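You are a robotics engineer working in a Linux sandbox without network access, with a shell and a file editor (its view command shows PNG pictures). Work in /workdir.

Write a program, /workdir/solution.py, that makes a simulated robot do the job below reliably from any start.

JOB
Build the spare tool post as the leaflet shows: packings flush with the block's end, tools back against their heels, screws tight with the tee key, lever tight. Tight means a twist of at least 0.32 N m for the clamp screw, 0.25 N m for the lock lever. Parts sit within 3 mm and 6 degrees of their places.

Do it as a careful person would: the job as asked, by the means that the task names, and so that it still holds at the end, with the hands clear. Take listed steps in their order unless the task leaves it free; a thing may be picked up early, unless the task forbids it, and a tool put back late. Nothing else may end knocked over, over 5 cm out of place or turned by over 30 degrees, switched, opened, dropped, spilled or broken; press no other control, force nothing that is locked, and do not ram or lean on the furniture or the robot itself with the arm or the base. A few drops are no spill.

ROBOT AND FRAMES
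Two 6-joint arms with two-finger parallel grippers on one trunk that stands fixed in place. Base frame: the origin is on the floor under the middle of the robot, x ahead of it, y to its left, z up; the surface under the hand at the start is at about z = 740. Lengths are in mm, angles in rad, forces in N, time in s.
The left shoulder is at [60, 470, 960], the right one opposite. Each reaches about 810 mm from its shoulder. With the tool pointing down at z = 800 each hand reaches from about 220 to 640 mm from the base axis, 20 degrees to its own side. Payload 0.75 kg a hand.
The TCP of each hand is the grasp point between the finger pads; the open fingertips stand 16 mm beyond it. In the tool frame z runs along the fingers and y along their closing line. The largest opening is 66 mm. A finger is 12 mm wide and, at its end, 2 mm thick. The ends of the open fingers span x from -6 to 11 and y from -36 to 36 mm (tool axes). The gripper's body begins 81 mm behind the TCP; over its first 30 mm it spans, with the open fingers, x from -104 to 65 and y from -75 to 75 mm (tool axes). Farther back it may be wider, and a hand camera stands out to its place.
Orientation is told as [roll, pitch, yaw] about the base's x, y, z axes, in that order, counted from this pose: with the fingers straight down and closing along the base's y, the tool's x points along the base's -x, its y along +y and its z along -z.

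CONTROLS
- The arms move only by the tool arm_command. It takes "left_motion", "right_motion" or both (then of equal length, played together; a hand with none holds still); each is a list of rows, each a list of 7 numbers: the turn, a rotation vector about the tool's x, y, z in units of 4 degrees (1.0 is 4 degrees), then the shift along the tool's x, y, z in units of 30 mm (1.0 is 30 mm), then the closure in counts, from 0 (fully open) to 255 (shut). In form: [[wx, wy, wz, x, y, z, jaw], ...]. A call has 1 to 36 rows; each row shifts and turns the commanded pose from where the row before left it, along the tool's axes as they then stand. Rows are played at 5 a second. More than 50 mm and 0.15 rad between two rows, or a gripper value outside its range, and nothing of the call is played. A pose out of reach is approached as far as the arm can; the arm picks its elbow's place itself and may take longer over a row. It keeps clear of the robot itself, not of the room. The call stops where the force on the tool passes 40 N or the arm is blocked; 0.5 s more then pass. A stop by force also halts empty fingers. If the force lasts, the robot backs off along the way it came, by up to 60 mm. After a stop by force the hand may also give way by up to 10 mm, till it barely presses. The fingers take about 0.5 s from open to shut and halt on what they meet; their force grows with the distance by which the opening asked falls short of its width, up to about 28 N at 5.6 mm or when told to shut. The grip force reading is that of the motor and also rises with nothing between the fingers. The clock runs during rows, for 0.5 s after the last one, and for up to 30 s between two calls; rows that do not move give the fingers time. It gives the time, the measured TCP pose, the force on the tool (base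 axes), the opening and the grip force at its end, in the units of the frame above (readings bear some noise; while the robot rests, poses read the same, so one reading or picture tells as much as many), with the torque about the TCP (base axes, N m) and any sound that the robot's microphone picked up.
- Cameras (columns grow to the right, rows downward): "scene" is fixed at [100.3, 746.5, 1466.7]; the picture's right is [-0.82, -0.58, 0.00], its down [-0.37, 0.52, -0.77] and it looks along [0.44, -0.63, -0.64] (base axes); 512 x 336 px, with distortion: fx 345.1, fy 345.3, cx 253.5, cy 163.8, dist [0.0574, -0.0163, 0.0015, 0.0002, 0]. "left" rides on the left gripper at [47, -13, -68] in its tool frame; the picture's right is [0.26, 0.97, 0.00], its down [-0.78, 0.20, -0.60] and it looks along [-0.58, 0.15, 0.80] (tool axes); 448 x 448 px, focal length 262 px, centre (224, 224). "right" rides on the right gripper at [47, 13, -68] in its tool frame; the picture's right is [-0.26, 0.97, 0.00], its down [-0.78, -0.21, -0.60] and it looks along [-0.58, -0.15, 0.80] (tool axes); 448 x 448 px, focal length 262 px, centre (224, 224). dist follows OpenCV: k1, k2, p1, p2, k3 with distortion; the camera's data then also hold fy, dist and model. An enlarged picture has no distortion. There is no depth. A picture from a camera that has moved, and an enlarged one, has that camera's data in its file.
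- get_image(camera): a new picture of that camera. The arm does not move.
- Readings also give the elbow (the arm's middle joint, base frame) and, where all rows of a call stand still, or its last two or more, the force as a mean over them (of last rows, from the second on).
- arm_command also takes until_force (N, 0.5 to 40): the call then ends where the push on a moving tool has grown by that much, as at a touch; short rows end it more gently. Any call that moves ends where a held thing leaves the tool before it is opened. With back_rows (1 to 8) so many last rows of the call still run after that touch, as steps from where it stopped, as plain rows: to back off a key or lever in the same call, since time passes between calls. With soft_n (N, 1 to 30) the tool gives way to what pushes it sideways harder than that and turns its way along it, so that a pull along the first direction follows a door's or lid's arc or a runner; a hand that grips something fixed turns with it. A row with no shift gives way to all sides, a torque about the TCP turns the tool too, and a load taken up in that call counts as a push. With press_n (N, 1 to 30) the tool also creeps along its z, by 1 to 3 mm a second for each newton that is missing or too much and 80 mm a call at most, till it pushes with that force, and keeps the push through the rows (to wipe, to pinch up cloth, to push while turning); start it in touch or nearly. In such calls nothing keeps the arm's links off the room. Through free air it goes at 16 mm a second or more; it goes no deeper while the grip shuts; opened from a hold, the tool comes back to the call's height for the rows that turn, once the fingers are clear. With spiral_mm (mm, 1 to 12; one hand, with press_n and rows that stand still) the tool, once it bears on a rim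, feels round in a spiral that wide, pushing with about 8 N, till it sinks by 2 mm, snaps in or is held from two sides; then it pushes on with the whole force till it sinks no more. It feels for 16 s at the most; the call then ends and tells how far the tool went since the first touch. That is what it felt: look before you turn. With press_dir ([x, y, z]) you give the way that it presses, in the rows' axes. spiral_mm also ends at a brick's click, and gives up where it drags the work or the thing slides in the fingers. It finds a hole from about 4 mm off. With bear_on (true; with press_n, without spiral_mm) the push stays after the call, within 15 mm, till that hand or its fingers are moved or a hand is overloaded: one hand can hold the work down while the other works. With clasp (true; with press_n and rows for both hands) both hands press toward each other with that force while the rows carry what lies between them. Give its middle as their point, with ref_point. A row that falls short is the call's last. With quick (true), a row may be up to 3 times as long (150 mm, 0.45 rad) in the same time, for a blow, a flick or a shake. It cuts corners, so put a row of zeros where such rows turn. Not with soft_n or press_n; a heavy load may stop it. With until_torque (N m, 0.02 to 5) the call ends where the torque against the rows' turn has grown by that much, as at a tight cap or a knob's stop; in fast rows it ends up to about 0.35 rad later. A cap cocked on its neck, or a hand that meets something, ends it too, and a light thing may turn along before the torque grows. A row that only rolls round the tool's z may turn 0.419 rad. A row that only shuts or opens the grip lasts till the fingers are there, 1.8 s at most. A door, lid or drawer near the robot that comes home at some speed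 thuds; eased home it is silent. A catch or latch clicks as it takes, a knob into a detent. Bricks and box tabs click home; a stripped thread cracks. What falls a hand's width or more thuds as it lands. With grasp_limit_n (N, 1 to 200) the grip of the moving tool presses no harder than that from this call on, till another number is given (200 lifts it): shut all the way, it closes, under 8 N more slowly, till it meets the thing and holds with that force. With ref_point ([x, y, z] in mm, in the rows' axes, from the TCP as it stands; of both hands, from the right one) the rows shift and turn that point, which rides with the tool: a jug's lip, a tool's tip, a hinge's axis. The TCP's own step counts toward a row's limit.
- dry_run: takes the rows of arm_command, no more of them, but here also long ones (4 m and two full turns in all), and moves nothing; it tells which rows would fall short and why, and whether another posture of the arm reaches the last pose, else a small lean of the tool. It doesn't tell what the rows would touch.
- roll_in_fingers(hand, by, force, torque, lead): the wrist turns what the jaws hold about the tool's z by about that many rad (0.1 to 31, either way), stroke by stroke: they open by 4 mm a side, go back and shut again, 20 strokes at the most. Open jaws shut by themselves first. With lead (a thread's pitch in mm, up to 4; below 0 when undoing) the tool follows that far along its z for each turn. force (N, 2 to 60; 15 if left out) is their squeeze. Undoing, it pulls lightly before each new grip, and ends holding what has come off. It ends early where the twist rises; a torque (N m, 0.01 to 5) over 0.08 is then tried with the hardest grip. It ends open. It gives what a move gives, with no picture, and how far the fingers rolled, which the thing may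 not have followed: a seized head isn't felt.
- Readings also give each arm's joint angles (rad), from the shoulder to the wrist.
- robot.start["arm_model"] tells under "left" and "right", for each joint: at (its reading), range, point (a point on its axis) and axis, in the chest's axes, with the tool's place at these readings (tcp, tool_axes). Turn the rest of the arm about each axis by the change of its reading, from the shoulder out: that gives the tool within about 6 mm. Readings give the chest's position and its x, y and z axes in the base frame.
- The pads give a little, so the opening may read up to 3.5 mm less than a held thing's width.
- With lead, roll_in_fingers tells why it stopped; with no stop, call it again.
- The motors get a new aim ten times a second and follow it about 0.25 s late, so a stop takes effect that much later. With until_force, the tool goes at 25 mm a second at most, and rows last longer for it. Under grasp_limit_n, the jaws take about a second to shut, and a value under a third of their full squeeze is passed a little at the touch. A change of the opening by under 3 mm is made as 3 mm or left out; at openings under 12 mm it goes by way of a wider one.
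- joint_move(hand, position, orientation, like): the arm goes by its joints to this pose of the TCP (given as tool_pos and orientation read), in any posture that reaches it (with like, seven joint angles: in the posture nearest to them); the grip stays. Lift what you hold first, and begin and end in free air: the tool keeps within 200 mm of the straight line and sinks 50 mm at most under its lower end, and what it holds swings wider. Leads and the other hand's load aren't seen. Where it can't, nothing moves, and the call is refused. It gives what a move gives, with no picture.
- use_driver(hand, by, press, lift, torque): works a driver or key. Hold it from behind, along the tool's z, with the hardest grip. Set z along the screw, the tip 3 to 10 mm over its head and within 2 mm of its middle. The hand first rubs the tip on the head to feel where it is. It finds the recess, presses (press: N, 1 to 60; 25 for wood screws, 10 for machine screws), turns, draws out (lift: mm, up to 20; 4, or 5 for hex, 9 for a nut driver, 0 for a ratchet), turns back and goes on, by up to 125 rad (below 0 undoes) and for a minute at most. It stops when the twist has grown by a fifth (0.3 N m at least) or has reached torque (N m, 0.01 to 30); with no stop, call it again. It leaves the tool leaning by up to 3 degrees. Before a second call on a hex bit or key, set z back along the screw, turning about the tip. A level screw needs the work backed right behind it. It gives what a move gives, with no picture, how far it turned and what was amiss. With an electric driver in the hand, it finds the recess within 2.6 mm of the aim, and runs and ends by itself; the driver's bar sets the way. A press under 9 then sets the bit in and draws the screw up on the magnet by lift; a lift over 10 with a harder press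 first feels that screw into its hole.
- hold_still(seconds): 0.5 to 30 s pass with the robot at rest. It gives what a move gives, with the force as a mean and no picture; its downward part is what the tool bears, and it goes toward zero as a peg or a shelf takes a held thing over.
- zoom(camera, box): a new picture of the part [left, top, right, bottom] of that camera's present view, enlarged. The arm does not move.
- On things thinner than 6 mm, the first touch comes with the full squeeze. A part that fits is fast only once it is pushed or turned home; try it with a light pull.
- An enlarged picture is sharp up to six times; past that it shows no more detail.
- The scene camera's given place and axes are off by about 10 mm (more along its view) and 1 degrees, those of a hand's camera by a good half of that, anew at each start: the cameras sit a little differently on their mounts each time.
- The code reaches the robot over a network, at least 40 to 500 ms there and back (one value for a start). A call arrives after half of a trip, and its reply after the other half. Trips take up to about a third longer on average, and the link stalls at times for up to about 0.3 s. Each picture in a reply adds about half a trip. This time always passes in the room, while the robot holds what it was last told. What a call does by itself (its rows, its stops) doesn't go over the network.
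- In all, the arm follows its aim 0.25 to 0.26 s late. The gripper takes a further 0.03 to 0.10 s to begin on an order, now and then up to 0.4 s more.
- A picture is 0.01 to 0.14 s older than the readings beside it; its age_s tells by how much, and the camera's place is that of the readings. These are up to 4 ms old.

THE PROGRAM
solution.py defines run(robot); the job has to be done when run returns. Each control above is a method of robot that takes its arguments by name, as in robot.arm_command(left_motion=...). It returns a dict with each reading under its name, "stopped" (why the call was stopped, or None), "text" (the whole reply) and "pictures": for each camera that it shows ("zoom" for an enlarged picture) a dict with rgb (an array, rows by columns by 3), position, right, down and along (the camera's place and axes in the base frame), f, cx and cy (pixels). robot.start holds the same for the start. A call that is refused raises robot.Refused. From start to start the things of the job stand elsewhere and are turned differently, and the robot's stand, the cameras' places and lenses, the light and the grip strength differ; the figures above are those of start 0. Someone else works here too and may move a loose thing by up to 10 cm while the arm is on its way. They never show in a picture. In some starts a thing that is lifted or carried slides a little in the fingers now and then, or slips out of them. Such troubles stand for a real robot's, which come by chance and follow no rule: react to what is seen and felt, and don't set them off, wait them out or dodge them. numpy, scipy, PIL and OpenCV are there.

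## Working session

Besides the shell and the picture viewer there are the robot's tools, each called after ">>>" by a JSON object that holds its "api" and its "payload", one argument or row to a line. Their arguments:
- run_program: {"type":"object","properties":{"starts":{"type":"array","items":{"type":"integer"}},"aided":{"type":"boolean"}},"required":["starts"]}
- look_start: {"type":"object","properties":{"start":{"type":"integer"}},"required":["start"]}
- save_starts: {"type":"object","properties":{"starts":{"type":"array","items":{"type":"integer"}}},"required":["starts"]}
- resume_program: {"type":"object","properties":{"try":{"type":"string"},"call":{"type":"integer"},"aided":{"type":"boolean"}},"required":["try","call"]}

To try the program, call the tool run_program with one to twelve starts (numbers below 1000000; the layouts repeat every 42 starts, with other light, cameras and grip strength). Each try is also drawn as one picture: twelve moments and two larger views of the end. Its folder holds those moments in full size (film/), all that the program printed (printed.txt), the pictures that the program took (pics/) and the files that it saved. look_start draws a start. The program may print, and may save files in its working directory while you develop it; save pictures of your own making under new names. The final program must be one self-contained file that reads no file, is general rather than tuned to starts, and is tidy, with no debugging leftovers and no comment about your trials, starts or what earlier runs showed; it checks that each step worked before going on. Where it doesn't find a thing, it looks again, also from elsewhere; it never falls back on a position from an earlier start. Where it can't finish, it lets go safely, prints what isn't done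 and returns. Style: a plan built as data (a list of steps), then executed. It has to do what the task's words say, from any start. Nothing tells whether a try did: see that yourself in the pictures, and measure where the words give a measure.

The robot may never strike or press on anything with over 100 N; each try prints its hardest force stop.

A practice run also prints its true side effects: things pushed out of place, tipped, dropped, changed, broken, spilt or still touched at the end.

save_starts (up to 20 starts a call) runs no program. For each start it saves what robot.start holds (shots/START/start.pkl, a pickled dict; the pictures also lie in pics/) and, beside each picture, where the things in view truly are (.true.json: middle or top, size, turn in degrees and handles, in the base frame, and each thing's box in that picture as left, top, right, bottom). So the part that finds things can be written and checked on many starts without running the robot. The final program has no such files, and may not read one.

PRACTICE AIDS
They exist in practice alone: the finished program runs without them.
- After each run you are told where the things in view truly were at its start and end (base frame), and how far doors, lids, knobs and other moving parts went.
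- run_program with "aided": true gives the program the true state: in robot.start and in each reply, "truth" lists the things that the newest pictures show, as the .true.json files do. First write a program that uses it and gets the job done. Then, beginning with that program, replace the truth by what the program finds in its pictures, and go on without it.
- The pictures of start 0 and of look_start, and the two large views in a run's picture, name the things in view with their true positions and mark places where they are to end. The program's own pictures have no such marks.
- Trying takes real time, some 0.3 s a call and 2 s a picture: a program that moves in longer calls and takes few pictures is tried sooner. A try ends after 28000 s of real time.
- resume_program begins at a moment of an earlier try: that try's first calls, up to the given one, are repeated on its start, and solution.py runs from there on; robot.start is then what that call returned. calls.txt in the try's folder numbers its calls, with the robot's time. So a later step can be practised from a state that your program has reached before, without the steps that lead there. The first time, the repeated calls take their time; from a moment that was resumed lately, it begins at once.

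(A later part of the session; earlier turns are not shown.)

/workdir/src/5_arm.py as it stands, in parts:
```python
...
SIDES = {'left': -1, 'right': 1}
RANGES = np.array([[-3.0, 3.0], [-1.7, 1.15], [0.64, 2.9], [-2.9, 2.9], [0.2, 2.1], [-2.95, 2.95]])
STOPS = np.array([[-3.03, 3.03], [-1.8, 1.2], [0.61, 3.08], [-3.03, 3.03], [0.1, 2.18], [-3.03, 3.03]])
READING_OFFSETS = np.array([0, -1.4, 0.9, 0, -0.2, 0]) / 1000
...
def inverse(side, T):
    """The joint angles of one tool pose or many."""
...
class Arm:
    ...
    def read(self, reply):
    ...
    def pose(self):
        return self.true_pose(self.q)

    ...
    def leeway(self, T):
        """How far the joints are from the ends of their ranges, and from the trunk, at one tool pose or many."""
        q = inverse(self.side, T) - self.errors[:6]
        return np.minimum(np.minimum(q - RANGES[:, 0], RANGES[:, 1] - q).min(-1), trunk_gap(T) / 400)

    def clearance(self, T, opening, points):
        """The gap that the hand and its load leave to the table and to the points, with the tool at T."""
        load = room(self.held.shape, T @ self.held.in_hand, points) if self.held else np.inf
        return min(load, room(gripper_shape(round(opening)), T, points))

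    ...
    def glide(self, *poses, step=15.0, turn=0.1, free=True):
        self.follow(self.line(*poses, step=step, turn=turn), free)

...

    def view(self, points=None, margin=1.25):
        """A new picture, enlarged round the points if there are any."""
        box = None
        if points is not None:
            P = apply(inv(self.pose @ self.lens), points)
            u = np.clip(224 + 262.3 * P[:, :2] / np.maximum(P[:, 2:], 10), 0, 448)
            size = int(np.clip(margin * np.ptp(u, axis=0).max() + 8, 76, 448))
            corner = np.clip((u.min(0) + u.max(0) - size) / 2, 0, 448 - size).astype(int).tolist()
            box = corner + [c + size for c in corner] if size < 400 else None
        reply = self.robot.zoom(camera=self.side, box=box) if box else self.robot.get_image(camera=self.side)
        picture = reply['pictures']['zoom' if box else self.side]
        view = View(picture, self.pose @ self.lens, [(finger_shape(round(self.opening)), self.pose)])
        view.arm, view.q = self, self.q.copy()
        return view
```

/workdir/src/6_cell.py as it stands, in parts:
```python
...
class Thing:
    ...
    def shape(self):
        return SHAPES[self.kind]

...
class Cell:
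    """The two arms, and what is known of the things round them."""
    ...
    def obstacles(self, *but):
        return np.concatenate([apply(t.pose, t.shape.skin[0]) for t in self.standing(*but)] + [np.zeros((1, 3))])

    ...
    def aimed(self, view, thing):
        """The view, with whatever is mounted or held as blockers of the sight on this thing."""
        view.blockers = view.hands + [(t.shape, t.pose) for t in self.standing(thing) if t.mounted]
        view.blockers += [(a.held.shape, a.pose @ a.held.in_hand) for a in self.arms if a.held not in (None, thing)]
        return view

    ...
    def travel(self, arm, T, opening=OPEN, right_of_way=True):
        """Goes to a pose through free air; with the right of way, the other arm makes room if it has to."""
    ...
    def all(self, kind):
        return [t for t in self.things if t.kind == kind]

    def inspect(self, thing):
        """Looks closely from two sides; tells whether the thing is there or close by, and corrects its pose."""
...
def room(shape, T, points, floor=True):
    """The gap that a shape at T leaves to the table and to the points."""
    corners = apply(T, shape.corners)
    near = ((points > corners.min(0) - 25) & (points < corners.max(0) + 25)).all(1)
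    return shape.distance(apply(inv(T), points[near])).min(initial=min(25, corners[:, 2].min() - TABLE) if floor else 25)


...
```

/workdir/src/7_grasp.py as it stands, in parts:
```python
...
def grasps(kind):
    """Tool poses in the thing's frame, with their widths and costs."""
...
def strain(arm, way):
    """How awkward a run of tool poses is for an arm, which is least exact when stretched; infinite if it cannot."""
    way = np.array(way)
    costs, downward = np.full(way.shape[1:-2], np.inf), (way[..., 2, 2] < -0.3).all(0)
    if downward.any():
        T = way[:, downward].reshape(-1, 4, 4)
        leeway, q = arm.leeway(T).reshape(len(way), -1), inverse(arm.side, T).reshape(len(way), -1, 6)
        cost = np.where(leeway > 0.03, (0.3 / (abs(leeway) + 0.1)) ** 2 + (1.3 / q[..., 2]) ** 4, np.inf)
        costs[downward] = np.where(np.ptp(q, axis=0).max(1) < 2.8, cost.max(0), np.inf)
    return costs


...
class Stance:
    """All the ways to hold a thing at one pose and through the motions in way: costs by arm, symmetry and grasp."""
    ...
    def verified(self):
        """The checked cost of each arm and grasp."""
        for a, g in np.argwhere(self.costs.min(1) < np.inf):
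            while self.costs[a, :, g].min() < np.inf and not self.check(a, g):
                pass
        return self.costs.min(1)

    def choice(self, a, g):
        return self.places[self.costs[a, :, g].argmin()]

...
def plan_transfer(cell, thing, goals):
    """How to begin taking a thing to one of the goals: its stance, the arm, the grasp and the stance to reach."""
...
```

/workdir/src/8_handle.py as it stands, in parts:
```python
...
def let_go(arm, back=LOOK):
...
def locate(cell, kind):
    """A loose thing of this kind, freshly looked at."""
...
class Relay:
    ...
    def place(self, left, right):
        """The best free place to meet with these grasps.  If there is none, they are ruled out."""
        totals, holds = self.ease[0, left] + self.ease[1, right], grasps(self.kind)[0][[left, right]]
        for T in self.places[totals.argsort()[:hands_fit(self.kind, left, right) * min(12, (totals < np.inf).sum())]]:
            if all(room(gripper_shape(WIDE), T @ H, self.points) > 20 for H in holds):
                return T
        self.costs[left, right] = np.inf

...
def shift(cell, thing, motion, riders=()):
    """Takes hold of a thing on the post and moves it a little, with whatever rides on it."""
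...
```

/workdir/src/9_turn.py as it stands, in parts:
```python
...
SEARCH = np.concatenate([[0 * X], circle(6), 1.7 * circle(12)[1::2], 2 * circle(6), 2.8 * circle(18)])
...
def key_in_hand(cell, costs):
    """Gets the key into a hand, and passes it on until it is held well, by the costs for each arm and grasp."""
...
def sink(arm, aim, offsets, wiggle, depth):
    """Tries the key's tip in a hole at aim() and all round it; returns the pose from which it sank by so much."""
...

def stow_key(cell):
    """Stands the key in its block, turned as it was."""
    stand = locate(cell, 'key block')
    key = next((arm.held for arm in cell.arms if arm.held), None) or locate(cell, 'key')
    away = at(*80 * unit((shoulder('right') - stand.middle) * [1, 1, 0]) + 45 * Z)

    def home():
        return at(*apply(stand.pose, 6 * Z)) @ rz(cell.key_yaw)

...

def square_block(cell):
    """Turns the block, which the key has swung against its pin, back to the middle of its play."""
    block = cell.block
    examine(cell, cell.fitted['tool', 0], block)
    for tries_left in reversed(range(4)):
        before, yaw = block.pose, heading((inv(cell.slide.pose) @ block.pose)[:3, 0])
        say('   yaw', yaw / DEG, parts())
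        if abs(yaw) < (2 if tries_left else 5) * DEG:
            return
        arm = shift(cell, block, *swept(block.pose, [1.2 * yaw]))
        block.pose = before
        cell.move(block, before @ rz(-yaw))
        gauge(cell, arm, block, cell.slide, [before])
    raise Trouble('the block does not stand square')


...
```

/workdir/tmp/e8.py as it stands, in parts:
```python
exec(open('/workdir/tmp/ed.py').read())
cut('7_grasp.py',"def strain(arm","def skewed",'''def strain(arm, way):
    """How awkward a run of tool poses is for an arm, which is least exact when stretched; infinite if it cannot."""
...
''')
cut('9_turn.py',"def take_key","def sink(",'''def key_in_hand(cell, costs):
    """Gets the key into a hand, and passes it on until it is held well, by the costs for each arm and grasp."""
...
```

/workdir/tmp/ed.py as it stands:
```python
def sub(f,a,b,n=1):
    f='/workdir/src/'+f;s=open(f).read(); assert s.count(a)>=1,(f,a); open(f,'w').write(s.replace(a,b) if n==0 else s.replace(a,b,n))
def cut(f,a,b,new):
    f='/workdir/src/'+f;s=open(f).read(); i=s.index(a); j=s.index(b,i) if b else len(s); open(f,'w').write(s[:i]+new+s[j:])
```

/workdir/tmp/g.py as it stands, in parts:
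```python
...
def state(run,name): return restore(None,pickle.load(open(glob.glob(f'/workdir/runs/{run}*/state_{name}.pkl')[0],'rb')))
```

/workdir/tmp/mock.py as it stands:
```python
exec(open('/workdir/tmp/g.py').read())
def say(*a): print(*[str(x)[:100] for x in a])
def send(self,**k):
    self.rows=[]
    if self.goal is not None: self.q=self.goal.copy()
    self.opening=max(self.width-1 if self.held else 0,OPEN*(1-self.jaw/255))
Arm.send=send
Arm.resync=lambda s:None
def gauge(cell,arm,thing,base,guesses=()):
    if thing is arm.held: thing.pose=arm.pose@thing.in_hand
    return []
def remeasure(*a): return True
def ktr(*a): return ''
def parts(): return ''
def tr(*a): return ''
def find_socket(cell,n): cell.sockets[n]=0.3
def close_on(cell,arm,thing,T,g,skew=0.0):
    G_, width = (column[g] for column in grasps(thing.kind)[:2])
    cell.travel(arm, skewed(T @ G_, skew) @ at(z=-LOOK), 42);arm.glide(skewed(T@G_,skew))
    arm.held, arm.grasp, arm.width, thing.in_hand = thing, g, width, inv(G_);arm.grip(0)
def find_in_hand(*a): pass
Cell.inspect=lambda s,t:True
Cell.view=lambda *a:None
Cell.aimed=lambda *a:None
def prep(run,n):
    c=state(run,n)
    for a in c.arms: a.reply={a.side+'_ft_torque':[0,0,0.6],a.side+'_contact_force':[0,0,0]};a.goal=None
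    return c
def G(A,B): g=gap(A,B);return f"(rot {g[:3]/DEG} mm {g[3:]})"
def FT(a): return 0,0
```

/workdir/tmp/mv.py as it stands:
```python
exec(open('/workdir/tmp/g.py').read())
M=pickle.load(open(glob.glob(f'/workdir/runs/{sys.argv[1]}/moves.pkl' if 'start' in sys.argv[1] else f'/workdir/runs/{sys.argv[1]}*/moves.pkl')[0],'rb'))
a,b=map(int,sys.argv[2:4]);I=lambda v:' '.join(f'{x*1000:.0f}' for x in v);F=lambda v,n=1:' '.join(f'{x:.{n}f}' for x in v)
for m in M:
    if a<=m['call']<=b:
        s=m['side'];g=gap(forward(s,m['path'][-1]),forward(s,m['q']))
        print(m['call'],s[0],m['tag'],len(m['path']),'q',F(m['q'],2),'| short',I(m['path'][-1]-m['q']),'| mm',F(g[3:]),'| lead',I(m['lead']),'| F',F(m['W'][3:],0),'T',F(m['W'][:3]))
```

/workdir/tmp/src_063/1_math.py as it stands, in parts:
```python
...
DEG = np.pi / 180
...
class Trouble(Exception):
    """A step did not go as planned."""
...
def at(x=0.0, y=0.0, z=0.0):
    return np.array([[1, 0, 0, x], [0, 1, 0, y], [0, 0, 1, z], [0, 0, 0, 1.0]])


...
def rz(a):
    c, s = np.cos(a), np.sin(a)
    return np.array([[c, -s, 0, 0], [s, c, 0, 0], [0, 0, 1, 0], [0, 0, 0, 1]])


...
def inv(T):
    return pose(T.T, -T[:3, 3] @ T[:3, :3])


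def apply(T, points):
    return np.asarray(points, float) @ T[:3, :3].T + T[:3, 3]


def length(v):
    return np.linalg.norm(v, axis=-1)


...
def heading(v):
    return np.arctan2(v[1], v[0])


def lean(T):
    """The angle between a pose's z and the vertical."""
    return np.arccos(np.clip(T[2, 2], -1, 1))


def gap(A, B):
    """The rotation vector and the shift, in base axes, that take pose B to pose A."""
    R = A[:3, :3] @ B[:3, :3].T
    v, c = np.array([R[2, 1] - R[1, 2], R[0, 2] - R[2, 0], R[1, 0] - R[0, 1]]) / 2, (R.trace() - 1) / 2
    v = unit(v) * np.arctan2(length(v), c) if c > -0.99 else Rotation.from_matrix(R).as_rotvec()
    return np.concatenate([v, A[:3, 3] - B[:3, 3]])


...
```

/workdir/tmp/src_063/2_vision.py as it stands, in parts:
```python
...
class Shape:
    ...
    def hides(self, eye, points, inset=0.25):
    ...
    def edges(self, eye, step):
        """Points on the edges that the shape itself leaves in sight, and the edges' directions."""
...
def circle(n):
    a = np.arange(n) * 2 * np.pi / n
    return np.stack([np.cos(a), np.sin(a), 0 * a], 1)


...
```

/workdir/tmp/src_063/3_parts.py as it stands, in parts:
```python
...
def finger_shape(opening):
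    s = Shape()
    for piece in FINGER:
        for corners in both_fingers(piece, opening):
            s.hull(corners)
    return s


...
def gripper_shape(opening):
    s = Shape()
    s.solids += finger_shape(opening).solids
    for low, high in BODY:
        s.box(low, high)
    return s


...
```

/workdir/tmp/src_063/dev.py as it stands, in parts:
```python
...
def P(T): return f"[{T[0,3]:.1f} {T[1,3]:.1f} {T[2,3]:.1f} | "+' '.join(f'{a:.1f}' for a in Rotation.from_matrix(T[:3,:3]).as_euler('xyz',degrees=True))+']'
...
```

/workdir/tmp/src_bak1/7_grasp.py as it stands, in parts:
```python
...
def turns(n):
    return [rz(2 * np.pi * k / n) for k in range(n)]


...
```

```bash
cd /workdir; ./L 064_start126 100 260 | cut -c1-200; python tmp/mv.py 064_start126 183 198
```

```text
/workdir/runs/064_start126
 102 233s released (rot [0.13 -0.1 0.] mm [0.82 0.94 0.98]) ([560.0, 30.0, 818.0], 149.0, 0)
 102 233s ##### put the ring on
 107 247s look ring 1.68 [717.9 320.5 740.1 | 0.1 0.0 122.4]
 107 247s inspect ring True [717.9 320.5 740.1 | 0.1 0.0 122.4] (rot [-0.09 0.1 0.71] mm [-0.26 0.36 -0.01])
   TB put_on_stud,thread_on,fetch,take,close_on Trouble: the ring is not where it was
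 117 274s look ring 0.54 [721.2 358.1 738.7 | 0.3 -0.3 -72.0]
 117 274s inspect ring False [717.9 320.5 740.1 | 0.1 0.0 122.4] (rot [0. 0. 0.] mm [0. 0. 0.])
 151 352s look screw 1.36 [376.7 -260.6 743.2 | 0.1 82.0 -153.0]
 151 352s inspect screw True [376.7 -260.6 743.2 | 0.1 82.0 -153.0] (rot [-0.42 0.93 5.92] mm [0.66 4.9 -0.99])
 156 362s look ring 1.67 [710.8 373.5 739.7 | 0.3 0.3 115.5]
 156 362s inspect ring True [710.8 373.5 739.7 | 0.3 0.3 115.5] (rot [-0.48 0.06 -0.59] mm [0.86 0.22 -0.53])
 163 378s take ring left skew 0 moved (rot [0.01 0.21 -0.73] mm [0.02 0.21 0.23]) opening 53.1 of 54 tilt 52 score 0.86
 173 400s lined ring [-0.17 -0.23 -3.92] [-2.03 -2.48 -1.79] left [-0.32 -0.61 0.06]
 180 409s lined ring [-0.08 0.08 -1.27] [-0.26 -0.67 0.26] left [0.59 -1.01 2.55]
 181 411s entry [0.24 -0.42 -1.65] [-5.2, 2.5, -2.7]
 186 420s lined ring [0.3 -0.1 -0.92] [-0.76 -0.65 -4.88] left [-0.37 -0.34 0.62]
 187 423s entry [0.74 -0.36 4.88] [10.8, -7.0, -3.8]
 190 426s seated (rot [1.25 1.14 0.69] mm [-0.39 -0.74 13.82]) [-5.3, 7.4, 7.3]
 191 434s !! arm_command stopped in row 32 (left hand): the held thing left the tool
   TB follow,send Slip: the left arm was stopped: stopped in row 32 (left hand): the held thing left the tool; the commanded pos
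   TB put_on_stud,thread_on,glide,follow,check_hold Slip: the ring is not in the fingers
 201 459s ##### put the block on
 205 466s look block 1.72 [523.9 234.5 739.8 | -0.1 -0.3 -179.7]
 205 466s inspect block True [523.9 234.5 739.8 | -0.1 -0.3 -179.7] (rot [0.06 0.32 0.21] mm [0.18 -0.39 -0.27])
 214 485s take block left skew 0 moved (rot [-0.19 -0.43 -0.13] mm [-1.06 -0.45 0.29]) opening 55.9 of 56 tilt 61 score 0.81
 219 494s lined block [-0.04 0. 0.05] [1.57 0.05 -4.55] left [0.09 0.39 0.55]
 220 496s entry [0.41 -1.29 0.8] [-1.9, 4.2, -9.4]
 229 510s lined block [-0.4 -1.72 -0.33] [0.72 -1.21 2.83] left [-0.66 -0.1 -0.32]
 230 512s entry [-2.45 2. -10.73] [2.5, -5.3, -2.8]
 231 517s entry [-1.11 0.26 1.38] [-2.9, 5.6, -8.4]
 234 519s seated (rot [0.41 3.06 -0.42] mm [-1.77 -1.44 4.84]) [-3.4, 0.3, -4.1]
 240 533s released (rot [0.24 -0.19 0.71] mm [-0.33 -0.96 0.72]) ([560.0, 30.0, 823.0], 91.0, 0)
 240 533s ##### put packing 1 in
 244 545s look packing 1.72 [425.0 448.7 739.8 | -0.8 0.1 -22.6]
 244 545s inspect packing True [425.0 448.7 739.8 | -0.8 0.1 -22.6] (rot [-1.45 2.86 1.] mm [0.62 0.9 -3.25])
 253 570s take packing left skew 0 moved (rot [0.77 -1.02 0.95] mm [0.03 -0.31 -0.27]) opening 5.9 of 7 tilt 52 score 0.84
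183 r gauge 14 q 1.12 0.55 1.55 -1.18 0.71 1.73 | short -1 2 -1 2 3 -3 | mm 0.8 -1.0 -1.0 | lead 2 6 -3 -1 -1 5 | F 1 2 -1 T -0.0 -0.0 -0.1
186 l  1 q 0.48 1.04 0.78 0.98 1.08 -1.51 | short 1 -2 3 2 -1 -6 | mm -0.4 -0.3 0.6 | lead 0 0 -1 2 -0 3 | F 0 0 -2 T -0.1 -0.1 0.1
187 l  5 q 0.49 1.07 0.79 0.99 1.06 -1.54 | short -0 -8 1 -0 0 -3 | mm 0.5 -0.3 4.9 | lead 0 -0 0 2 -0 2 | F 11 -7 -4 T -0.0 0.1 -0.2
188 l  6 q 0.48 1.11 0.77 1.03 1.05 -1.58 | short 3 12 13 -6 -22 -25 | mm -0.7 1.2 -13.4 | lead 0 -0 0 2 -0 2 | F -5 7 7 T 0.1 0.6 -0.4
192 l  35 q 0.46 1.21 0.61 0.97 1.35 -1.49 | short 20 -67 177 95 -321 -168 | mm 30.9 -16.8 -7.8 | lead 0 -0 0 2 -0 2 | F 13 -6 -3 T -0.0 0.1 -0.1
194 l  8 q 0.40 1.15 0.63 0.96 1.42 -1.49 | short 0 -1 0 5 -2 -4 | mm 0.2 -0.9 1.1 | lead 0 0 0 0 0 0 | F -2 1 -1 T 0.1 -0.0 -0.0
196 l  17 q 0.16 -0.18 1.90 0.03 1.38 0.03 | short -3 5 -5 1 2 -4 | mm 1.2 0.6 -0.1 | lead 0 0 0 0 0 0 | F 1 -0 -0 T -0.0 0.1 -0.0
197 r  17 q 0.14 -0.17 1.90 0.05 1.40 0.02 | short -4 -4 8 4 -2 -4 | mm -1.7 -0.7 -1.1 | lead 2 7 -3 -0 -1 4 | F 1 1 -0 T -0.1 -0.0 -0.0
198 l  15 q 0.73 0.60 1.26 0.03 0.72 0.02 | short -5 -3 2 2 1 -4 | mm 1.4 2.4 1.2 | lead -1 1 -1 0 1 -1 | F 3 -3 -1 T 0.0 -0.1 0.0
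```

```bash
cd /workdir; cat > tmp/e1.py <<'EOF'
import sys; sys.path.insert(0,'tmp')
from ed import *
sub('5_arm.py','[-1.7, 1.15]','[-1.7, 1.21]')
sub('5_arm.py','[-1.8, 1.2]','[-1.8, 1.21]')
sub('7_grasp.py','''        cost = np.where(leeway > 0.03, (0.3 / (abs(leeway) + 0.1)) ** 2 + (1.3 / q[..., 2]) ** 4, np.inf)
''','''        stretch = (1.3 / q[..., 2]) ** 4 + 30 * np.maximum(q[..., 1] - 1.02, 0)
        cost = np.where(leeway > 0.03, (0.3 / (abs(leeway) + 0.1)) ** 2 + stretch, np.inf)
''')
sub('5_arm.py','''    def view(self, points=None''','''    def sight(self, T, points):
        """The share of the points that the camera shows past the fingers and their load, with the tool at T."""
        eye, points = self.lens[:3, 3], apply(inv(T), points)
        x, y, z = apply(inv(self.lens), points).T
        seen = (np.maximum(abs(x), abs(y)) < 0.8 * z) & ~finger_shape(round(self.opening)).hides(eye, points)
        return (seen & ~self.held.shape.hides(*(apply(inv(self.held.in_hand), p) for p in (eye, points)))).mean()

    def view(self, points=None''')
cut('9_turn.py','def stow_key(','def square_block','''def look_past_key(cell, arm, stand, home):
    """Measures the key's block with the camera of the hand that holds the key, from near the key's place."""
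    key, points = arm.held, cell.obstacles()
    rim = apply(stand.pose, stand.shape.edges(300 * Z, 8)[0])
    shifts = [at(*far * way + up * Z) for far in (40, 70, 100) for way in circle(12) for up in (45, 80, 130)]
    worth = [(arm.sight(T, rim) - length(shift[:3, 3]) / 500, T) for shift in shifts
             if arm.leeway(T := shift @ home @ inv(key.in_hand)) > 0.03 and arm.clearance(T, arm.opening, points) > 9]
    cell.travel(arm, max(worth, key=lambda option: option[0])[1])
    view = cell.view(arm)
    find_in_hand(arm, [cell.aimed(view, key)])
    guess = cell.aimed(view, stand).slid(stand.shape, stand.pose, 20, level=True)
    if not remeasure(cell, [view], stand, [guess]):
        raise Trouble('the block of the key is not where it was')
    say('   stand', max(w for w, _ in worth), P(stand.pose), P(guess), P(arm.held.pose), ktr())


def stow_key(cell):
    """Stands the key in its block, turned as it was."""
    stand = locate(cell, 'key block')
    key = next((arm.held for arm in cell.arms if arm.held), None) or locate(cell, 'key')

    def home():
        return at(*apply(stand.pose, 6 * Z)) @ rz(cell.key_yaw)

    def mouth():
        with contextlib.suppress(Unreachable):
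            gauge(cell, arm, key, stand)
        say('   ', G(key.pose, at(z=28) @ home()), ktr())
        return at(z=28) @ home()

    arm = key_in_hand(cell, Stance(cell, key, home(), [at(z=15), at(z=45)], turns(1)).verified())
    key = arm.held
    look_past_key(cell, arm, stand, home())
    cell.travel(arm, at(z=38) @ home() @ inv(key.in_hand))
    T = sink(arm, mouth, 1.7 * SEARCH, (0, 6, 0), 6.5)
    if T is None:
        raise Trouble('the key does not go into its block')
    arm.glide(at(z=-28) @ T @ inv(key.in_hand), step=4, free=False)
    say('   down', G(arm.pose @ arm.held.in_hand, home()))
    if (arm.pose @ key.in_hand)[2, 3] > home()[2, 3] + 10:
        raise Trouble('the key does not go down in its block')
    let_go(arm)
    if not cell.inspect(key) or length(key.middle - apply(home(), key.shape.middle)) > 18:
        raise Trouble('the key does not stand in its block')


''')
EOF
python tmp/e1.py; cat > tmp/t1.py <<'EOF'
exec(open('/workdir/tmp/mock.py').read())
c=prep('064_start127',3);r=c.all('ring')[0];r.pose=at(658.8,-56.7,740)@rz(-165*DEG);c.fallen.add('ring')
seat=c.slide.pose
try:
    s,a,g,e=plan_transfer(c,r,[Stance(c,r,seat,[at(z=h) for h in (25,100,51)])]);print(a,s.costs[a,:,g].min(),180-lean(s.choice(a,g)@grasps('ring')[0][g])/DEG,P(e.choice(a,g)))
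except Exception as e: print(e)
class V:
    def slid(s,sh,T,*a,**k): return T
Cell.aimed=lambda *a:V()
for r in (126,129,133,134,136,138,139,140,142):
    c=prep(f'064_start{r}',23);o=look_past_key
    def f(cell,arm,stand,home):
        o(cell,arm,stand,home);print(r,arm.side,arm.width,'off',gap(arm.pose@arm.held.in_hand,home)[3:].round(),arm.sight(arm.pose,apply(stand.pose, stand.shape.edges(300 * Z, 8)[0])))
    look_past_key=f;stow_key(c);look_past_key=o
EOF
time python tmp/t1.py 2>&1 | grep -v -e peck -e stand -e down -e '  (rot' | cut -c1-160 | tail -40
```

```text
there is no way to take the ring to its place
   pass left [410.0 0.0 840.0 | 0.0 0.0 -30.0] 6.0 [4.6 -8.0 52.0 | -180.0 -60.0 120.0]
126 right 6.0 off [-87. -50.  45.] 0.8
   pass left [410.0 -70.0 840.0 | 0.0 0.0 135.0] 6.0 [-3.6 6.2 56.1 | 180.0 67.5 120.0]
129 right 6.0 off [-40.   0.  45.] 0.925
133 right 14.0 off [50. 87. 45.] 0.775
   pass left [410.0 0.0 840.0 | 0.0 0.0 -45.0] 6.0 [3.6 -6.2 56.1 | -180.0 67.5 -60.0]
134 right 6.0 off [-35. -61.  45.] 0.95
136 right 14.0 off [-87. -50.  45.] 1.0
   pass left [410.0 0.0 840.0 | 0.0 0.0 -90.0] 6.0 [7.2 -0.0 56.1 | 180.0 67.5 -0.0]
138 right 6.0 off [-61. -35.  45.] 0.95
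   pass right [410.0 70.0 840.0 | 0.0 0.0 30.0] 6.0 [4.7 8.2 20.8 | -180.0 -67.5 -120.0]
   pass left [410.0 70.0 840.0 | 0.0 0.0 15.0] 6.0 [-3.6 -6.2 56.1 | -180.0 67.5 -120.0]
139 right 6.0 off [-50.  87.  45.] 1.0
   pass left [410.0 -70.0 840.0 | 0.0 0.0 135.0] 6.0 [-3.6 6.2 56.1 | 180.0 67.5 120.0]
140 right 6.0 off [-87. -50.  45.] 0.875
142 right 14.0 off [-50. -87.  45.] 0.85
real	0m24.538s
user	0m39.068s
sys	0m0.611s
```

```bash
cd /workdir; cat > tmp/t2.py <<'EOF'
exec(open('/workdir/tmp/g.py').read())
def say(*a): pass
c=state('064_start127',3);r=c.all('ring')[0];r.pose=at(658.8,-56.7,740)@rz(-165*DEG);c.fallen.add('ring');arm=c.arms[1]
print(arm.errors[:8]/DEG)
s=Stance(c,r,r.pose);print('reach',[(x<np.inf).sum() for x in s.costs],s.costs.min())
T=s.tools[0];lw=arm.leeway(T);pts=c.obstacles(r)
for g in np.argsort(-lw)[:12]:
    U=T[g];print(g,round(lw[g],3),round(180-lean(U)/DEG),round(heading(U[:3,2])/DEG),round(U[2,0],1),(inverse('right',U)-arm.errors[:6]).round(2),round(apply(U,gripper_shape(64).corners)[:,2].min()-740,1),s.costs[1,0,g],round(room(gripper_shape(64),U,pts,False),1))
EOF
python tmp/t2.py | cut -c1-400 | head -30
```

```text
[ 0.27  0.9  -0.14 -2.02  2.29  4.    0.6   0.3 ]
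reach [np.int64(0), np.int64(0)] inf
193 0.055 68 30 -0.9 [ 0.63  1.16  1.09 -2.76  0.27  2.79] -22.2 inf -17.4
139 0.05 68 30 -0.9 [ 0.63  1.16  1.08 -2.77  0.27  2.79] -24.2 inf -18.0
184 0.048 68 30 0.9 [ 0.63  1.16  1.09 -2.78  0.28 -0.34] -48.9 inf -27.5
301 0.043 68 45 -0.9 [ 0.53  1.17  1.06  2.45  0.31 -2.62] -22.2 inf -17.3
130 0.042 68 30 0.9 [ 0.63  1.17  1.09 -2.78  0.28 -0.34] -50.9 inf -27.5
247 0.038 68 45 -0.9 [ 0.53  1.17  1.06  2.46  0.31 -2.62] -24.2 inf -16.5
292 0.036 68 45 0.9 [0.53 1.17 1.07 2.48 0.32 0.5 ] -48.9 inf -20.4
238 0.031 68 45 0.9 [0.53 1.18 1.06 2.48 0.32 0.5 ] -50.9 inf -20.3
196 0.029 45 30 -0.7 [ 0.62  1.18  0.76 -0.15  0.37  0.17] 2.0 inf 0.1
289 0.028 45 45 0.7 [0.55 1.18 0.78 0.43 0.39 2.54] 2.1 inf -20.6
142 0.024 45 30 -0.7 [ 0.62  1.19  0.76 -0.15  0.36  0.17] -0.0 inf 0.1
86 0.024 60 15 -0.9 [ 0.71  1.19  0.92 -1.48  0.35  1.67] -9.6 inf -13.8
```

```bash
cd /workdir; cat > tmp/drops.py <<'EOF'
import glob,re,numpy as np
n=0
for f in sorted(glob.glob('runs/0[56]*/log.txt')):
    L=open(f).read().split('\n');out=[];n+=1
    for i,l in enumerate(L):
        m=re.search(r'Slip: the (\w+) is not in the fingers',l)
        if m:
            k=m[1];res='?'
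            for l2 in L[i+1:]:
                m2=re.search(r'inspect %s True \[(\S+) (\S+) (\S+)'%k,l2)
                if m2:
                    x,y=float(m2[1]),float(m2[2]);res=f'({x:.0f},{y:.0f}) r{np.hypot(x-60,abs(y)-470):.0f}';break
                if '#####' in l2: res='next';break
            out.append(f'{k}{res}')
    if out: print(f[5:-8],*out)
print(n)
EOF
python tmp/drops.py | cut -c1-200
```

```text
058_start10 key?
058_start2 tool(501,285) r478
060_start10 lever? lever? lever? lever?
061_start42 lever?
061_start50 packing?
061_start54 levernext levernext levernext
062_start100 tool(466,465) r406 packing(351,381) r305
062_start84 toolnext packingnext
062_start85 keynext tool(789,199) r778 packing(439,439) r381
062_start86 tool(510,353) r465 tool(417,545) r365 packing(464,414) r408
062_start87 keynext tool(581,552) r528 tool(360,211) r397 packing(646,623) r605
062_start89 tool(443,428) r385 packing(392,452) r332
062_start91 tool(675,378) r622 packing(328,301) r317
062_start94 key(412,344) r374 tool(327,220) r366 packing(301,207) r356
062_start95 key(294,-493) r235 tool(431,433) r372 packing(360,206) r400
062_start96 keynext tool(571,451) r511 tool(550,424) r492 packing(655,446) r596 packing(653,441) r594
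063_start126 ring(518,506) r459 block(612,177) r625
063_start133 block(481,64) r585
063_start134 lever(708,-159) r719
063_start140 ring(365,80) r495 ring(379,64) r516 ring(396,53) r535 ring?
063_start142 ring(561,120) r611 block(296,186) r370 packing(413,420) r356
064_start126 ringnext screw(377,-261) r380 screw(416,4) r587
064_start127 ring(659,-57) r728
58
```

```bash
cd /workdir; for s in 126 129 133 138 142; do ./L 064_start$s | grep -B3 -A3 -E "TB|!!" | grep -v -E "look |inspect|wrench|crank" | cut -c1-190; done | tail -75
```

```text
 573 1209s ran 7.18 ([546.0, 51.0, 852.0], 88.0, 0) (91.0, 0, [[-12.6, 21.2], [13.6, -21.2], [6.4, 21.9], [-2.4, -21.0]])
 573 1209s strokes left 25 140 [0.71 0.79 1.01 0.03 0.87 2.81]
 587 1245s !! arm_command stopped in row 6 (left hand): the held thing left the tool
 612 1314s ran 3.0 ([547.0, 51.0, 847.0], -171.0, 0) (88.0, 0, [[-11.7, 20.6], [13.7, -20.5], [6.3, 21.2], [-3.3, -20.1]])
 612 1314s strokes left 25 140 [0.71 0.8 1.01 0.03 0.86 2.81]
 629 1360s ran 0.89 ([547.0, 51.0, 845.0], -61.0, 0) (87.0, 0, [[-11.1, 20.4], [14.1, -20.3], [6.9, 21.4], [-2.9, -20.2]])
--
 655 1432s ##### run screw 2 down
 671 1468s !! arm_command stopped in row 9 (right hand): the held thing left the tool
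   TB follow,send Slip: the right arm was stopped: stopped in row 9 (right hand): the held thing left the tool; the commanded po
   TB put_in_screw,start_thread,fetch,take,glide,follow,check_hold Slip: the screw is not in the fingers
--
 751 1631s started (rot [0.06 0.04 -36.22] mm [0.29 0.09 -7.71]) ([544.0, 9.0, 852.0], 15.0, 0)
 751 1631s ran 6.79 ([544.0, 9.0, 852.0], 15.0, 0) (86.0, 0, [[-12.4, 20.2], [12.5, -21.2], [6.6, 20.5], [-3.6, -20.3]])
 751 1631s strokes right 35 140 [0.84 0.91 0.86 -0.27 0.82 -2.22]
 770 1682s !! arm_command stopped in row 6 (right hand): the held thing left the tool
 783 1715s !! arm_command stopped in row 6 (right hand): the held thing left the tool
 793 1736s ran 3.45 ([545.0, 9.0, 848.0], 11.0, 0) (87.0, 0, [[-12.1, 21.4], [13.1, -20.3], [5.9, 21.3], [-2.9, -20.2]])
 793 1736s strokes right 35 140 [0.77 0.87 0.94 0.05 0.71 -2.79]
 802 1759s !! arm_command stopped in row 7 (right hand): the held thing left the tool
 808 1773s !! arm_command stopped in row 6 (right hand): the held thing left the tool
 819 1800s ran 1.83 ([546.0, 9.0, 846.0], -77.0, 0) (87.0, 0, [[-11.2, 22.4], [14.1, -20.3], [5.9, 21.3], [-1.9, -20.1]])
 819 1800s strokes right 35 70 [0.69 0.91 0.86 0.38 0.82 -2.84]
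 865 1911s ran -0.03 ([545.0, 9.0, 844.0], 77.0, 0) (86.0, 0, [[-11.5, 21.2], [13.5, -21.1], [5.6, 20.4], [-2.6, -20.2]])
--
 885 1964s set_down [417.2 -17.1 743.8 | 54.7 -77.8 -145.3]
 898 1998s !! arm_command stopped in row 10 (left hand): the held thing left the tool
   TB follow,send Slip: the left arm was stopped: stopped in row 10 (left hand): the held thing left the tool; the commanded pos
   TB put_in_screw,start_thread,fetch,take,glide,follow,check_hold Slip: the screw is not in the fingers
--
1208 2697s strokes right 40 40 [0.74 0.91 0.9 0.05 0.62 -2.79]
1265 2817s ran 1.69 ([575.0, 10.0, 846.0], 144.0, 0) (92.0, 0, [[-10.3, 21.4], [14.3, -21.5], [6.7, 20.8], [-2.7, -20.9]])
1265 2817s strokes right 40 30 [0.74 0.92 0.9 0.05 0.62 -2.79]
1291 2873s !! arm_command stopped in row 3 (right hand): the held thing left the tool
1347 2989s ran 0.48 ([574.0, 10.0, 845.0], 139.0, 0) (90.0, 0, [[-11.0, 22.0], [14.0, -20.0], [6.0, 21.0], [-3.0, -20.0]])
1347 2989s strokes right 45 30 [0.74 0.87 1.03 0.05 0.45 -2.79]
1390 3077s ran -0.09 ([576.0, 11.0, 845.0], -16.0, 0) (94.0, 0, [[-10.5, 21.8], [13.6, -21.0], [6.5, 20.6], [-2.5, -20.9]])
--
1607 3541s pass left [410.0 0.0 840.0 | 0.0 0.0 -30.0] 6.0 [4.6 -8.0 52.0 | -180.0 -60.0 120.0]
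   TB stow_key Trouble: the block of the key is not where it was
   TB stow_key Trouble: the block of the key is not where it was
   TB stow_key Trouble: the block of the key is not where it was
   TB stow_key Trouble: the block of the key is not where it was
   TB recover,stow_key Trouble: the block of the key is not where it was
   TB recover,stow_key Trouble: the block of the key is not where it was
   TB recover,stow_key Trouble: the block of the key is not where it was
1669 3712s real 4554 cpu 189
 108 234s ##### put the ring on
   TB put_on_stud,thread_on,fetch,take,close_on Trouble: the ring is not where it was
 114 275s ##### put the ring on
   TB put_on_stud,thread_on,fetch,take,close_on Trouble: the ring is not where it was
--
 806 1865s strokes right 20 140 [0.74 0.62 1.34 -0.04 0.79 -2.1]
 833 1942s ran 0.15 ([497.0, -91.0, 845.0], -55.0, 0) (91.0, 0, [[-12.6, 20.2], [13.6, -22.2], [4.4, 20.9], [-2.4, -22.0]])
 833 1942s strokes right 20 140 [0.69 0.64 1.31 0.13 0.83 -0.15]
 844 1972s !! arm_command stopped in row 7 (right hand): the held thing left the tool
 850 1987s !! arm_command stopped in row 7 (right hand): the held thing left the tool
 856 1996s ran 0.03 ([498.0, -91.0, 844.0], -95.0, 0) (94.0, 0, [[-12.6, 20.9], [13.5, -22.0], [3.5, 20.8], [-2.5, -21.9]])
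 856 1996s ##### run screw 3 down
 344 714s off packing 0 [-0.82 1.01 0.68] (90.0, 0, [[-13.0, 23.0], [13.0, -21.0]])
   TB put_in_slot,slide_in,fetch,take,close_on Trouble: the tool is not where it was
 358 746s off packing 0 [-0.8 1. 0.73] (90.0, 0, [[-13.0, 23.0], [13.0, -21.0]])
--
 562 1150s started (rot [0.18 -0.16 -35.67] mm [0.42 -0.08 -7.27]) ([546.0, 51.0, 852.0], 130.0, 0)
 562 1150s ran 7.23 ([546.0, 51.0, 852.0], 130.0, 0) (90.0, 0, [[-14.0, 22.0], [14.0, -22.0], [5.0, 20.0], [-2.0, -22.0]])
 562 1150s strokes left 25 140 [0.65 0.84 0.94 0.21 0.96 2.28]
 583 1214s !! arm_command stopped in row 8 (left hand): the held thing left the tool
 599 1254s ran 2.75 ([546.0, 51.0, 847.0], -132.0, 0) (89.0, 0, [[-13.4, 22.8], [14.4, -20.8], [4.6, 21.1], [-2.6, -21.0]])
 599 1254s strokes left 25 140 [0.65 0.84 0.94 0.21 0.95 2.28]
 621 1307s ran 0.61 ([547.0, 51.0, 845.0], -10.0, 0) (89.0, 0, [[-14.4, 21.8], [13.4, -21.8], [3.7, 20.1], [-2.6, -22.0]])
1245 2998s !! arm_command stopped in row 4 (left hand): the force on the tool passed its limit at 40 N
1260 3034s !! arm_command stopped in row 4 (left hand): the force on the tool passed its limit at 40 N
1270 3056s ##### tighten the lever
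1282 3078s pull 8 0.54 0.46 (rot [0.32 -0.61 -1.44] mm [-3. -4.59 0.33]) [1.5, 1.6, -0.6] [0.16, 0.18, 0.37] 10.2
1283 3080s pull 12 0.67 0.57 (rot [0.53 -0.82 -2.03] mm [-4.62 -7.02 0.82]) [0.2, 2.2, -0.9] [-0.04, 0.29, 0.47] 10.5
```

```bash
cd /workdir; for s in 126 129 133 134 136 138 139 140 142; do echo $s; ./L 064_start$s | sed -n '/check slot 1/,$p' | grep -E " off | yaw " | cut -c1-150; done
```

```text
126
1394 3086s off tool 0 [0.67 -0.52 -0.05] (94.0, 0, [[-10.5, 21.8], [13.6, -21.0], [6.5, 20.6], [-2.5, -20.9]])
1394 3086s off packing 0 [2.1 0.33 0.1] (94.0, 0, [[-10.5, 21.8], [13.6, -21.0], [6.5, 20.6], [-2.5, -20.9]])
1394 3086s off packing 0 [2.1 0.33 0.1] (94.0, 0, [[-10.5, 21.8], [13.6, -21.0], [6.5, 20.6], [-2.5, -20.9]])
1407 3110s off tool 0 [0.01 -0.41 -0.76] (94.0, 0, [[-11.5, 21.9], [13.6, -21.0], [6.5, 21.6], [-2.5, -20.9]])
1407 3110s off packing 0 [1.44 1.48 0.77] (94.0, 0, [[-11.5, 21.9], [13.6, -21.0], [6.5, 21.6], [-2.5, -20.9]])
1412 3124s off tool 1 [0. -1.08 0.22] (94.0, 0, [[-11.5, 21.9], [13.6, -21.0], [6.5, 21.6], [-2.5, -20.9]])
1412 3124s off packing 1 [-0.36 -0.55 1.12] (94.0, 0, [[-11.5, 21.9], [13.6, -21.0], [6.5, 21.6], [-2.5, -20.9]])
129
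1089 2419s off tool 0 [0.4 -0.68 -1.2] (-92.0, 0, [[-12.7, 20.6], [13.8, -21.5], [4.3, 21.2], [-3.2, -22.1]])
1089 2419s off packing 0 [-0.21 -0.61 -0.41] (-92.0, 0, [[-12.7, 20.6], [13.8, -21.5], [4.3, 21.2], [-3.2, -22.1]])
1092 2423s off tool 1 [0.23 0.51 1.88] (-92.0, 0, [[-12.7, 20.6], [13.8, -21.5], [4.3, 21.2], [-3.2, -22.1]])
1092 2423s off packing 1 [-0.26 0.7 0.15] (-92.0, 0, [[-12.7, 20.6], [13.8, -21.5], [4.3, 21.2], [-3.2, -22.1]])
1269 2789s yaw -4.35123520829363 (-94.0, 0, [[-12.5, 21.2], [13.6, -22.1], [4.5, 21.4], [-4.5, -22.4]])
1283 2815s yaw 1.128718996736113 (-89.0, 0, [[-12.6, 20.2], [13.6, -22.2], [4.4, 20.9], [-3.4, -21.9]])
133
1272 2981s off tool 0 [0.06 -0.79 0.06] (87.0, 0, [[-13.1, 21.3], [14.1, -21.3], [3.9, 21.2], [-1.8, -22.1]])
1272 2981s off packing 0 [-0.27 -0.3 1.26] (87.0, 0, [[-13.1, 21.3], [14.1, -21.3], [3.9, 21.2], [-1.8, -22.1]])
1275 2985s off tool 1 [0. 0.45 2.93] (87.0, 0, [[-13.1, 21.3], [14.1, -21.3], [3.9, 21.2], [-1.8, -22.1]])
1275 2985s off packing 1 [-1. 0.57 2.91] (87.0, 0, [[-13.1, 21.3], [14.1, -21.3], [3.9, 21.2], [-1.8, -22.1]])
1556 3631s yaw -4.58048933934707 (85.0, 0, [[-12.9, 21.0], [14.0, -21.9], [3.2, 20.4], [-2.1, -22.3]])
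1569 3654s yaw 0.9848627565663421 (91.0, 0, [[-12.6, 20.2], [14.6, -22.3], [3.3, 19.9], [-2.4, -22.0]])
134
 945 2295s off tool 0 [0.06 0.29 -0.32] (-92.0, 0, [[-12.8, 21.6], [13.8, -21.5], [4.2, 22.2], [-2.3, -21.1]])
 945 2295s off packing 0 [0.02 0.81 -0.24] (-92.0, 0, [[-12.8, 21.6], [13.8, -21.5], [4.2, 22.2], [-2.3, -21.1]])
 950 2307s off tool 1 [0. -0.8 0.71] (-92.0, 0, [[-12.8, 21.6], [13.8, -21.5], [4.2, 22.2], [-2.3, -21.1]])
 950 2307s off packing 1 [-0.67 -0.5 1.73] (-92.0, 0, [[-12.8, 21.6], [13.8, -21.5], [4.2, 22.2], [-2.3, -21.1]])
1136 2703s yaw -4.37129075336469 (-94.0, 0, [[-12.6, 22.2], [13.5, -21.1], [4.5, 21.4], [-2.6, -20.2]])
1152 2735s yaw 1.0369981935238124 (-89.0, 0, [[-12.6, 22.2], [13.6, -21.2], [3.4, 21.9], [-3.4, -20.9]])
136
1000 2397s off tool 0 [0. -0.22 -0.77] (94.0, 0, [[-12.5, 21.9], [13.5, -22.0], [4.5, 20.7], [-2.5, -21.9]])
1000 2397s off packing 0 [0.33 0.49 -0.6] (94.0, 0, [[-12.5, 21.9], [13.5, -22.0], [4.5, 20.7], [-2.5, -21.9]])
1005 2410s off tool 1 [0. -0.02 -0.8] (94.0, 0, [[-12.5, 21.9], [13.5, -22.0], [4.5, 20.7], [-2.5, -21.9]])
1005 2410s off packing 1 [-0.15 0.5 0.66] (94.0, 0, [[-12.5, 21.9], [13.5, -22.0], [4.5, 20.7], [-2.5, -21.9]])
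1200 2845s yaw -4.144205379528935 (86.0, 0, [[-12.6, 22.2], [12.6, -22.2], [4.5, 21.4], [-3.5, -21.3]])
1213 2873s yaw 0.6591113695389295 (90.0, 0, [[-13.0, 21.0], [13.0, -22.0], [4.0, 21.0], [-3.0, -22.0]])
138
1239 2713s off tool 0 [1.55 -0.81 0.4] (86.0, 0, [[-12.6, 22.2], [14.5, -21.0], [4.6, 20.4], [-1.5, -21.2]])
1239 2713s off packing 0 [-0.38 0.78 0.93] (86.0, 0, [[-12.6, 22.2], [14.5, -21.0], [4.6, 20.4], [-1.5, -21.2]])
1244 2726s off tool 1 [0. -0.38 1.02] (86.0, 0, [[-12.6, 22.2], [14.5, -21.0], [4.6, 20.4], [-1.5, -21.2]])
1244 2726s off packing 1 [-1.43 -0.12 1.58] (86.0, 0, [[-12.6, 22.2], [14.5, -21.0], [4.6, 20.4], [-1.5, -21.2]])
1481 3222s yaw -4.316210845392061 (86.0, 0, [[-13.6, 22.1], [14.5, -21.0], [4.6, 20.4], [-1.5, -21.2]])
1494 3247s yaw 0.6814553468078705 (91.0, 0, [[-13.6, 22.2], [14.6, -21.3], [4.4, 20.9], [-1.4, -21.0]])
139
 953 2272s off tool 0 [0.79 -0.37 -2.15] (93.0, 0, [[-11.9, 21.7], [11.9, -21.7], [5.1, 20.8], [-4.1, -20.8]])
 953 2272s off packing 0 [0.86 0.52 -1.13] (93.0, 0, [[-11.9, 21.7], [11.9, -21.7], [5.1, 20.8], [-4.1, -20.8]])
 956 2276s off tool 1 [0. -0.54 -1.03] (93.0, 0, [[-11.9, 21.7], [11.9, -21.7], [5.1, 20.8], [-4.1, -20.8]])
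 956 2276s off packing 1 [1.64 0.16 -0.94] (93.0, 0, [[-11.9, 21.7], [11.9, -21.7], [5.1, 20.8], [-4.1, -20.8]])
1186 2834s yaw -4.496239024674591 (85.0, 0, [[-11.9, 21.0], [11.9, -21.0], [5.1, 21.5], [-4.1, -21.4]])
1202 2865s yaw 1.0569053374273536 (91.0, 0, [[-12.6, 21.2], [11.6, -22.2], [4.4, 20.9], [-4.4, -20.9]])
140
1051 2307s off tool 0 [0.12 0.7 2.76] (92.0, 0, [[-13.3, 21.5], [12.3, -21.4], [3.8, 21.9], [-4.7, -20.8]])
1051 2307s off packing 0 [0.37 0.4 0.73] (92.0, 0, [[-13.3, 21.5], [12.3, -21.4], [3.8, 21.9], [-4.7, -20.8]])
1056 2318s off tool 1 [0. -1.08 0.51] (92.0, 0, [[-13.3, 21.5], [12.3, -21.4], [3.8, 21.9], [-4.7, -20.8]])
1056 2318s off packing 1 [0.46 -0.43 1.74] (92.0, 0, [[-13.3, 21.5], [12.3, -21.4], [3.8, 21.9], [-4.7, -20.8]])
1237 2674s yaw -4.383079591235963 (85.0, 0, [[-12.9, 21.0], [12.9, -21.0], [4.1, 22.4], [-4.2, -20.4]])
1249 2696s yaw 0.738777985322675 (91.0, 0, [[-11.6, 21.2], [12.6, -21.2], [5.4, 21.9], [-3.4, -20.9]])
142
 911 2236s off tool 0 [0. -0.21 -0.82] (-86.0, 0, [[-11.5, 21.9], [14.5, -22.1], [4.5, 20.7], [-2.5, -21.9]])
 911 2236s off packing 0 [1.49 0.88 -1.9] (-86.0, 0, [[-11.5, 21.9], [14.5, -22.1], [4.5, 20.7], [-2.5, -21.9]])
 914 2240s off tool 1 [0. 0.26 -0.96] (-86.0, 0, [[-11.5, 21.9], [14.5, -22.1], [4.5, 20.7], [-2.5, -21.9]])
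 914 2240s off packing 1 [-0.74 1.07 -0.99] (-86.0, 0, [[-11.5, 21.9], [14.5, -22.1], [4.5, 20.7], [-2.5, -21.9]])
1102 2663s yaw -4.422406265532984 (-94.0, 0, [[-11.6, 22.2], [13.6, -22.1], [4.5, 21.4], [-3.5, -21.3]])
1115 2690s yaw 0.8280869225253426 (-89.0, 0, [[-10.6, 22.2], [13.6, -22.2], [5.4, 20.9], [-3.4, -21.9]])
```

```bash
cd /workdir; ./L 064_start142 1190 1291 | cut -c1-170; python tmp/mv.py 064_start142 1243 1262 | cut -c1-170
```

```text
/workdir/runs/064_start142
1190 2862s look lever 1.3 [648.0 -185.3 753.3 | -90.2 8.1 162.4]
1190 2862s inspect lever True [648.0 -185.3 753.3 | -90.2 8.1 162.4] (rot [0.44 0.74 2.57] mm [1.79 1.93 -1.73])
1199 2887s take lever right skew 0 moved (rot [1.03 -0.09 0.76] mm [-0.25 2.45 -0.18]) opening 29.0 of 30.0 tilt 39 score 0.63
1204 2902s over [0.45 0.57 0.96] [-1.13 1.57 -15.82]
1213 2917s in (rot [-1.44 -0.63 -3.01] mm [1.51 -0.25 -3.52])
1219 2928s started (rot [-0.19 0.9 -35.81] mm [0.89 0.05 -4.37]) ([434.0, 69.0, 908.0], -115.0, 0)
1227 2966s crank 1840 [0.9 -0.85 -0.1]
1228 2968s crank 1860 [0.01 -0.65 -1.12]
1229 2970s crank 1880 [-1. -0.55 -2.73]
1230 2972s crank 1900 [-2.99 -0.75 -2.04]
1231 2973s crank 1920 [-1.45 1. -1.88]
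1232 2975s crank 1940 [0.52 -0.99 -0.17]
1233 2977s crank 1960 [-0.52 0.49 0.4]
1234 2979s crank 1980 [-0.94 -0.98 -0.69]
1235 2980s crank 2000 [0.81 0.32 -0.2]
1236 2982s crank 2020 [1.73 0.7 -0.22]
1237 2984s crank 2040 [0.22 2.81 -0.71]
1238 2986s crank 2060 [0.39 0.94 -0.95]
1239 2987s crank 2080 [0.87 1.24 -1.2]
1240 2989s crank 2100 [0.39 0.06 -2.38]
1241 2991s crank 2120 [2.17 -1.33 -0.87]
1242 2993s crank 2140 [2.71 0.41 0.57]
1243 2994s crank 2160 [5.19 1.13 0.08]
1244 2996s crank 2180 [4.31 -2.48 -0.63]
1245 2998s !! arm_command stopped in row 4 (left hand): the force on the tool passed its limit at 40 N
   TB put_on_lever,run_lever_down,crank,follow,send Stop: the left arm was stopped: stopped in row 4 (left hand): the force on the tool passed its limit at 40 N (
1259 3033s crank 40 [-0.67 -5.78 -1.78]
1260 3034s !! arm_command stopped in row 4 (left hand): the force on the tool passed its limit at 40 N
   TB put_on_lever,run_lever_down,crank,follow,send Stop: the left arm was stopped: stopped in row 4 (left hand): the force on the tool passed its limit at 40 N (
1270 3056s ##### tighten the lever
1282 3078s pull 8 0.54 0.46 (rot [0.32 -0.61 -1.44] mm [-3. -4.59 0.33]) [1.5, 1.6, -0.6] [0.16, 0.18, 0.37] 10.2
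1283 3080s pull 12 0.67 0.57 (rot [0.53 -0.82 -2.03] mm [-4.62 -7.02 0.82]) [0.2, 2.2, -0.9] [-0.04, 0.29, 0.47] 10.5
1284 3082s pull 16 0.91 0.77 (rot [0.55 -0.8 -2.3] mm [-5.71 -9.44 0.88]) [0.7, 7.5, -5.7] [-0.24, -0.03, 0.44] 11.2
1285 3084s pull 20 1.08 0.92 (rot [0.46 -1.22 -2.88] mm [-7.75 -10.8 1.34]) [-0.3, 8.5, -0.4] [-0.26, 0.12, 0.56] 11.5
1289 3088s pulled [-0.7 -0.1 83.8 | 0.5 2.8 -22.9] ([434.0, 69.0, 899.0], -114.0, 0)
1289 3088s ##### take the hands away
1291 3098s real 3791 cpu 173
1243 l  1 q 0.71 0.47 1.45 0.13 0.91 -0.16 | short -8 6 -8 1 -5 0 | mm 5.2 1.2 0.0 | lead 2 3 -2 0 -1 2 | F -8 7 -1 T -0.0 0.0 -0.0
1244 l  1 q 0.72 0.52 1.36 0.12 0.97 -0.14 | short -3 4 1 3 -28 5 | mm 4.6 -2.3 -0.8 | lead 2 3 -2 0 -1 2 | F -12 12 3 T -0.0 0.2 -0.1
1246 l  1 q 0.73 0.54 1.32 0.10 0.99 -0.12 | short 11 19 -26 11 -20 13 | mm 2.2 -12.4 0.1 | lead 2 3 -2 0 -1 2 | F -2 2 -2 T -0.1 -0.1 0.0
1248 l  8 q 0.73 0.45 1.31 0.10 1.08 -0.11 | short 0 0 4 2 -3 -1 | mm -0.6 -0.2 -1.3 | lead 0 0 0 0 0 0 | F 1 -1 0 T -0.0 -0.0 0.0
1250 l  13 q 0.13 -0.19 1.91 0.08 1.45 -0.02 | short -4 9 -1 2 -4 -2 | mm 1.8 0.5 -2.2 | lead 0 0 0 0 0 0 | F 1 0 0 T 0.0 0.1 -0.0
1251 r  1 q 0.15 -0.17 1.90 0.02 1.45 0.02 | short -0 -2 -2 2 0 -2 | mm 0.1 0.2 1.1 | lead 0 0 0 0 0 0 | F 0 0 -2 T -0.0 -0.2 0.0
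1252 l  12 q 0.78 0.13 1.62 0.10 0.90 -0.04 | short 2 1 7 -6 -11 5 | mm 0.1 -0.2 -2.5 | lead -1 2 -0 1 -1 -0 | F 2 -2 1 T 0.0 0.1 -0.0
1253 r gauge 15 q 0.98 0.28 1.16 0.02 1.29 0.03 | short 1 12 -6 -1 -6 -0 | mm 1.7 3.0 -3.2 | lead -0 -1 -0 0 0 -0 | F -1 -2 -2 T -0.0 0.1 0.0
1256 l  3 q 0.69 0.37 1.46 0.13 1.00 -0.16 | short 1 -1 3 -1 -5 0 | mm 0.0 -0.1 -0.4 | lead -0 2 2 -1 -4 1 | F -0 -0 -1 T 0.0 -0.0 0.0
1257 r  15 q 0.14 -0.18 1.89 0.02 1.45 0.01 | short 2 4 1 2 -2 5 | mm 0.2 1.1 -1.6 | lead 0 2 -2 0 -1 -0 | F 2 1 1 T -0.0 0.2 0.0
1258 l  6 q 0.70 0.46 1.46 0.13 0.90 -0.16 | short -1 1 -3 -1 2 2 | mm 0.7 0.3 0.5 | lead -0 2 2 -1 -5 1 | F 4 -5 1 T 0.1 0.1 0.0
1259 l  3 q 0.73 0.54 1.31 0.11 0.98 -0.12 | short 6 9 -8 7 -9 6 | mm -0.5 -5.7 -1.8 | lead -1 2 2 -1 -4 1 | F -5 8 0 T 0.1 0.2 -0.1
1261 l  1 q 0.73 0.56 1.28 0.09 1.01 -0.09 | short 30 20 -24 16 -25 16 | mm -5.8 -20.7 -1.0 | lead -1 2 2 -1 -4 1 | F -3 2 -2 T -0.1 -0.1 0.0
```

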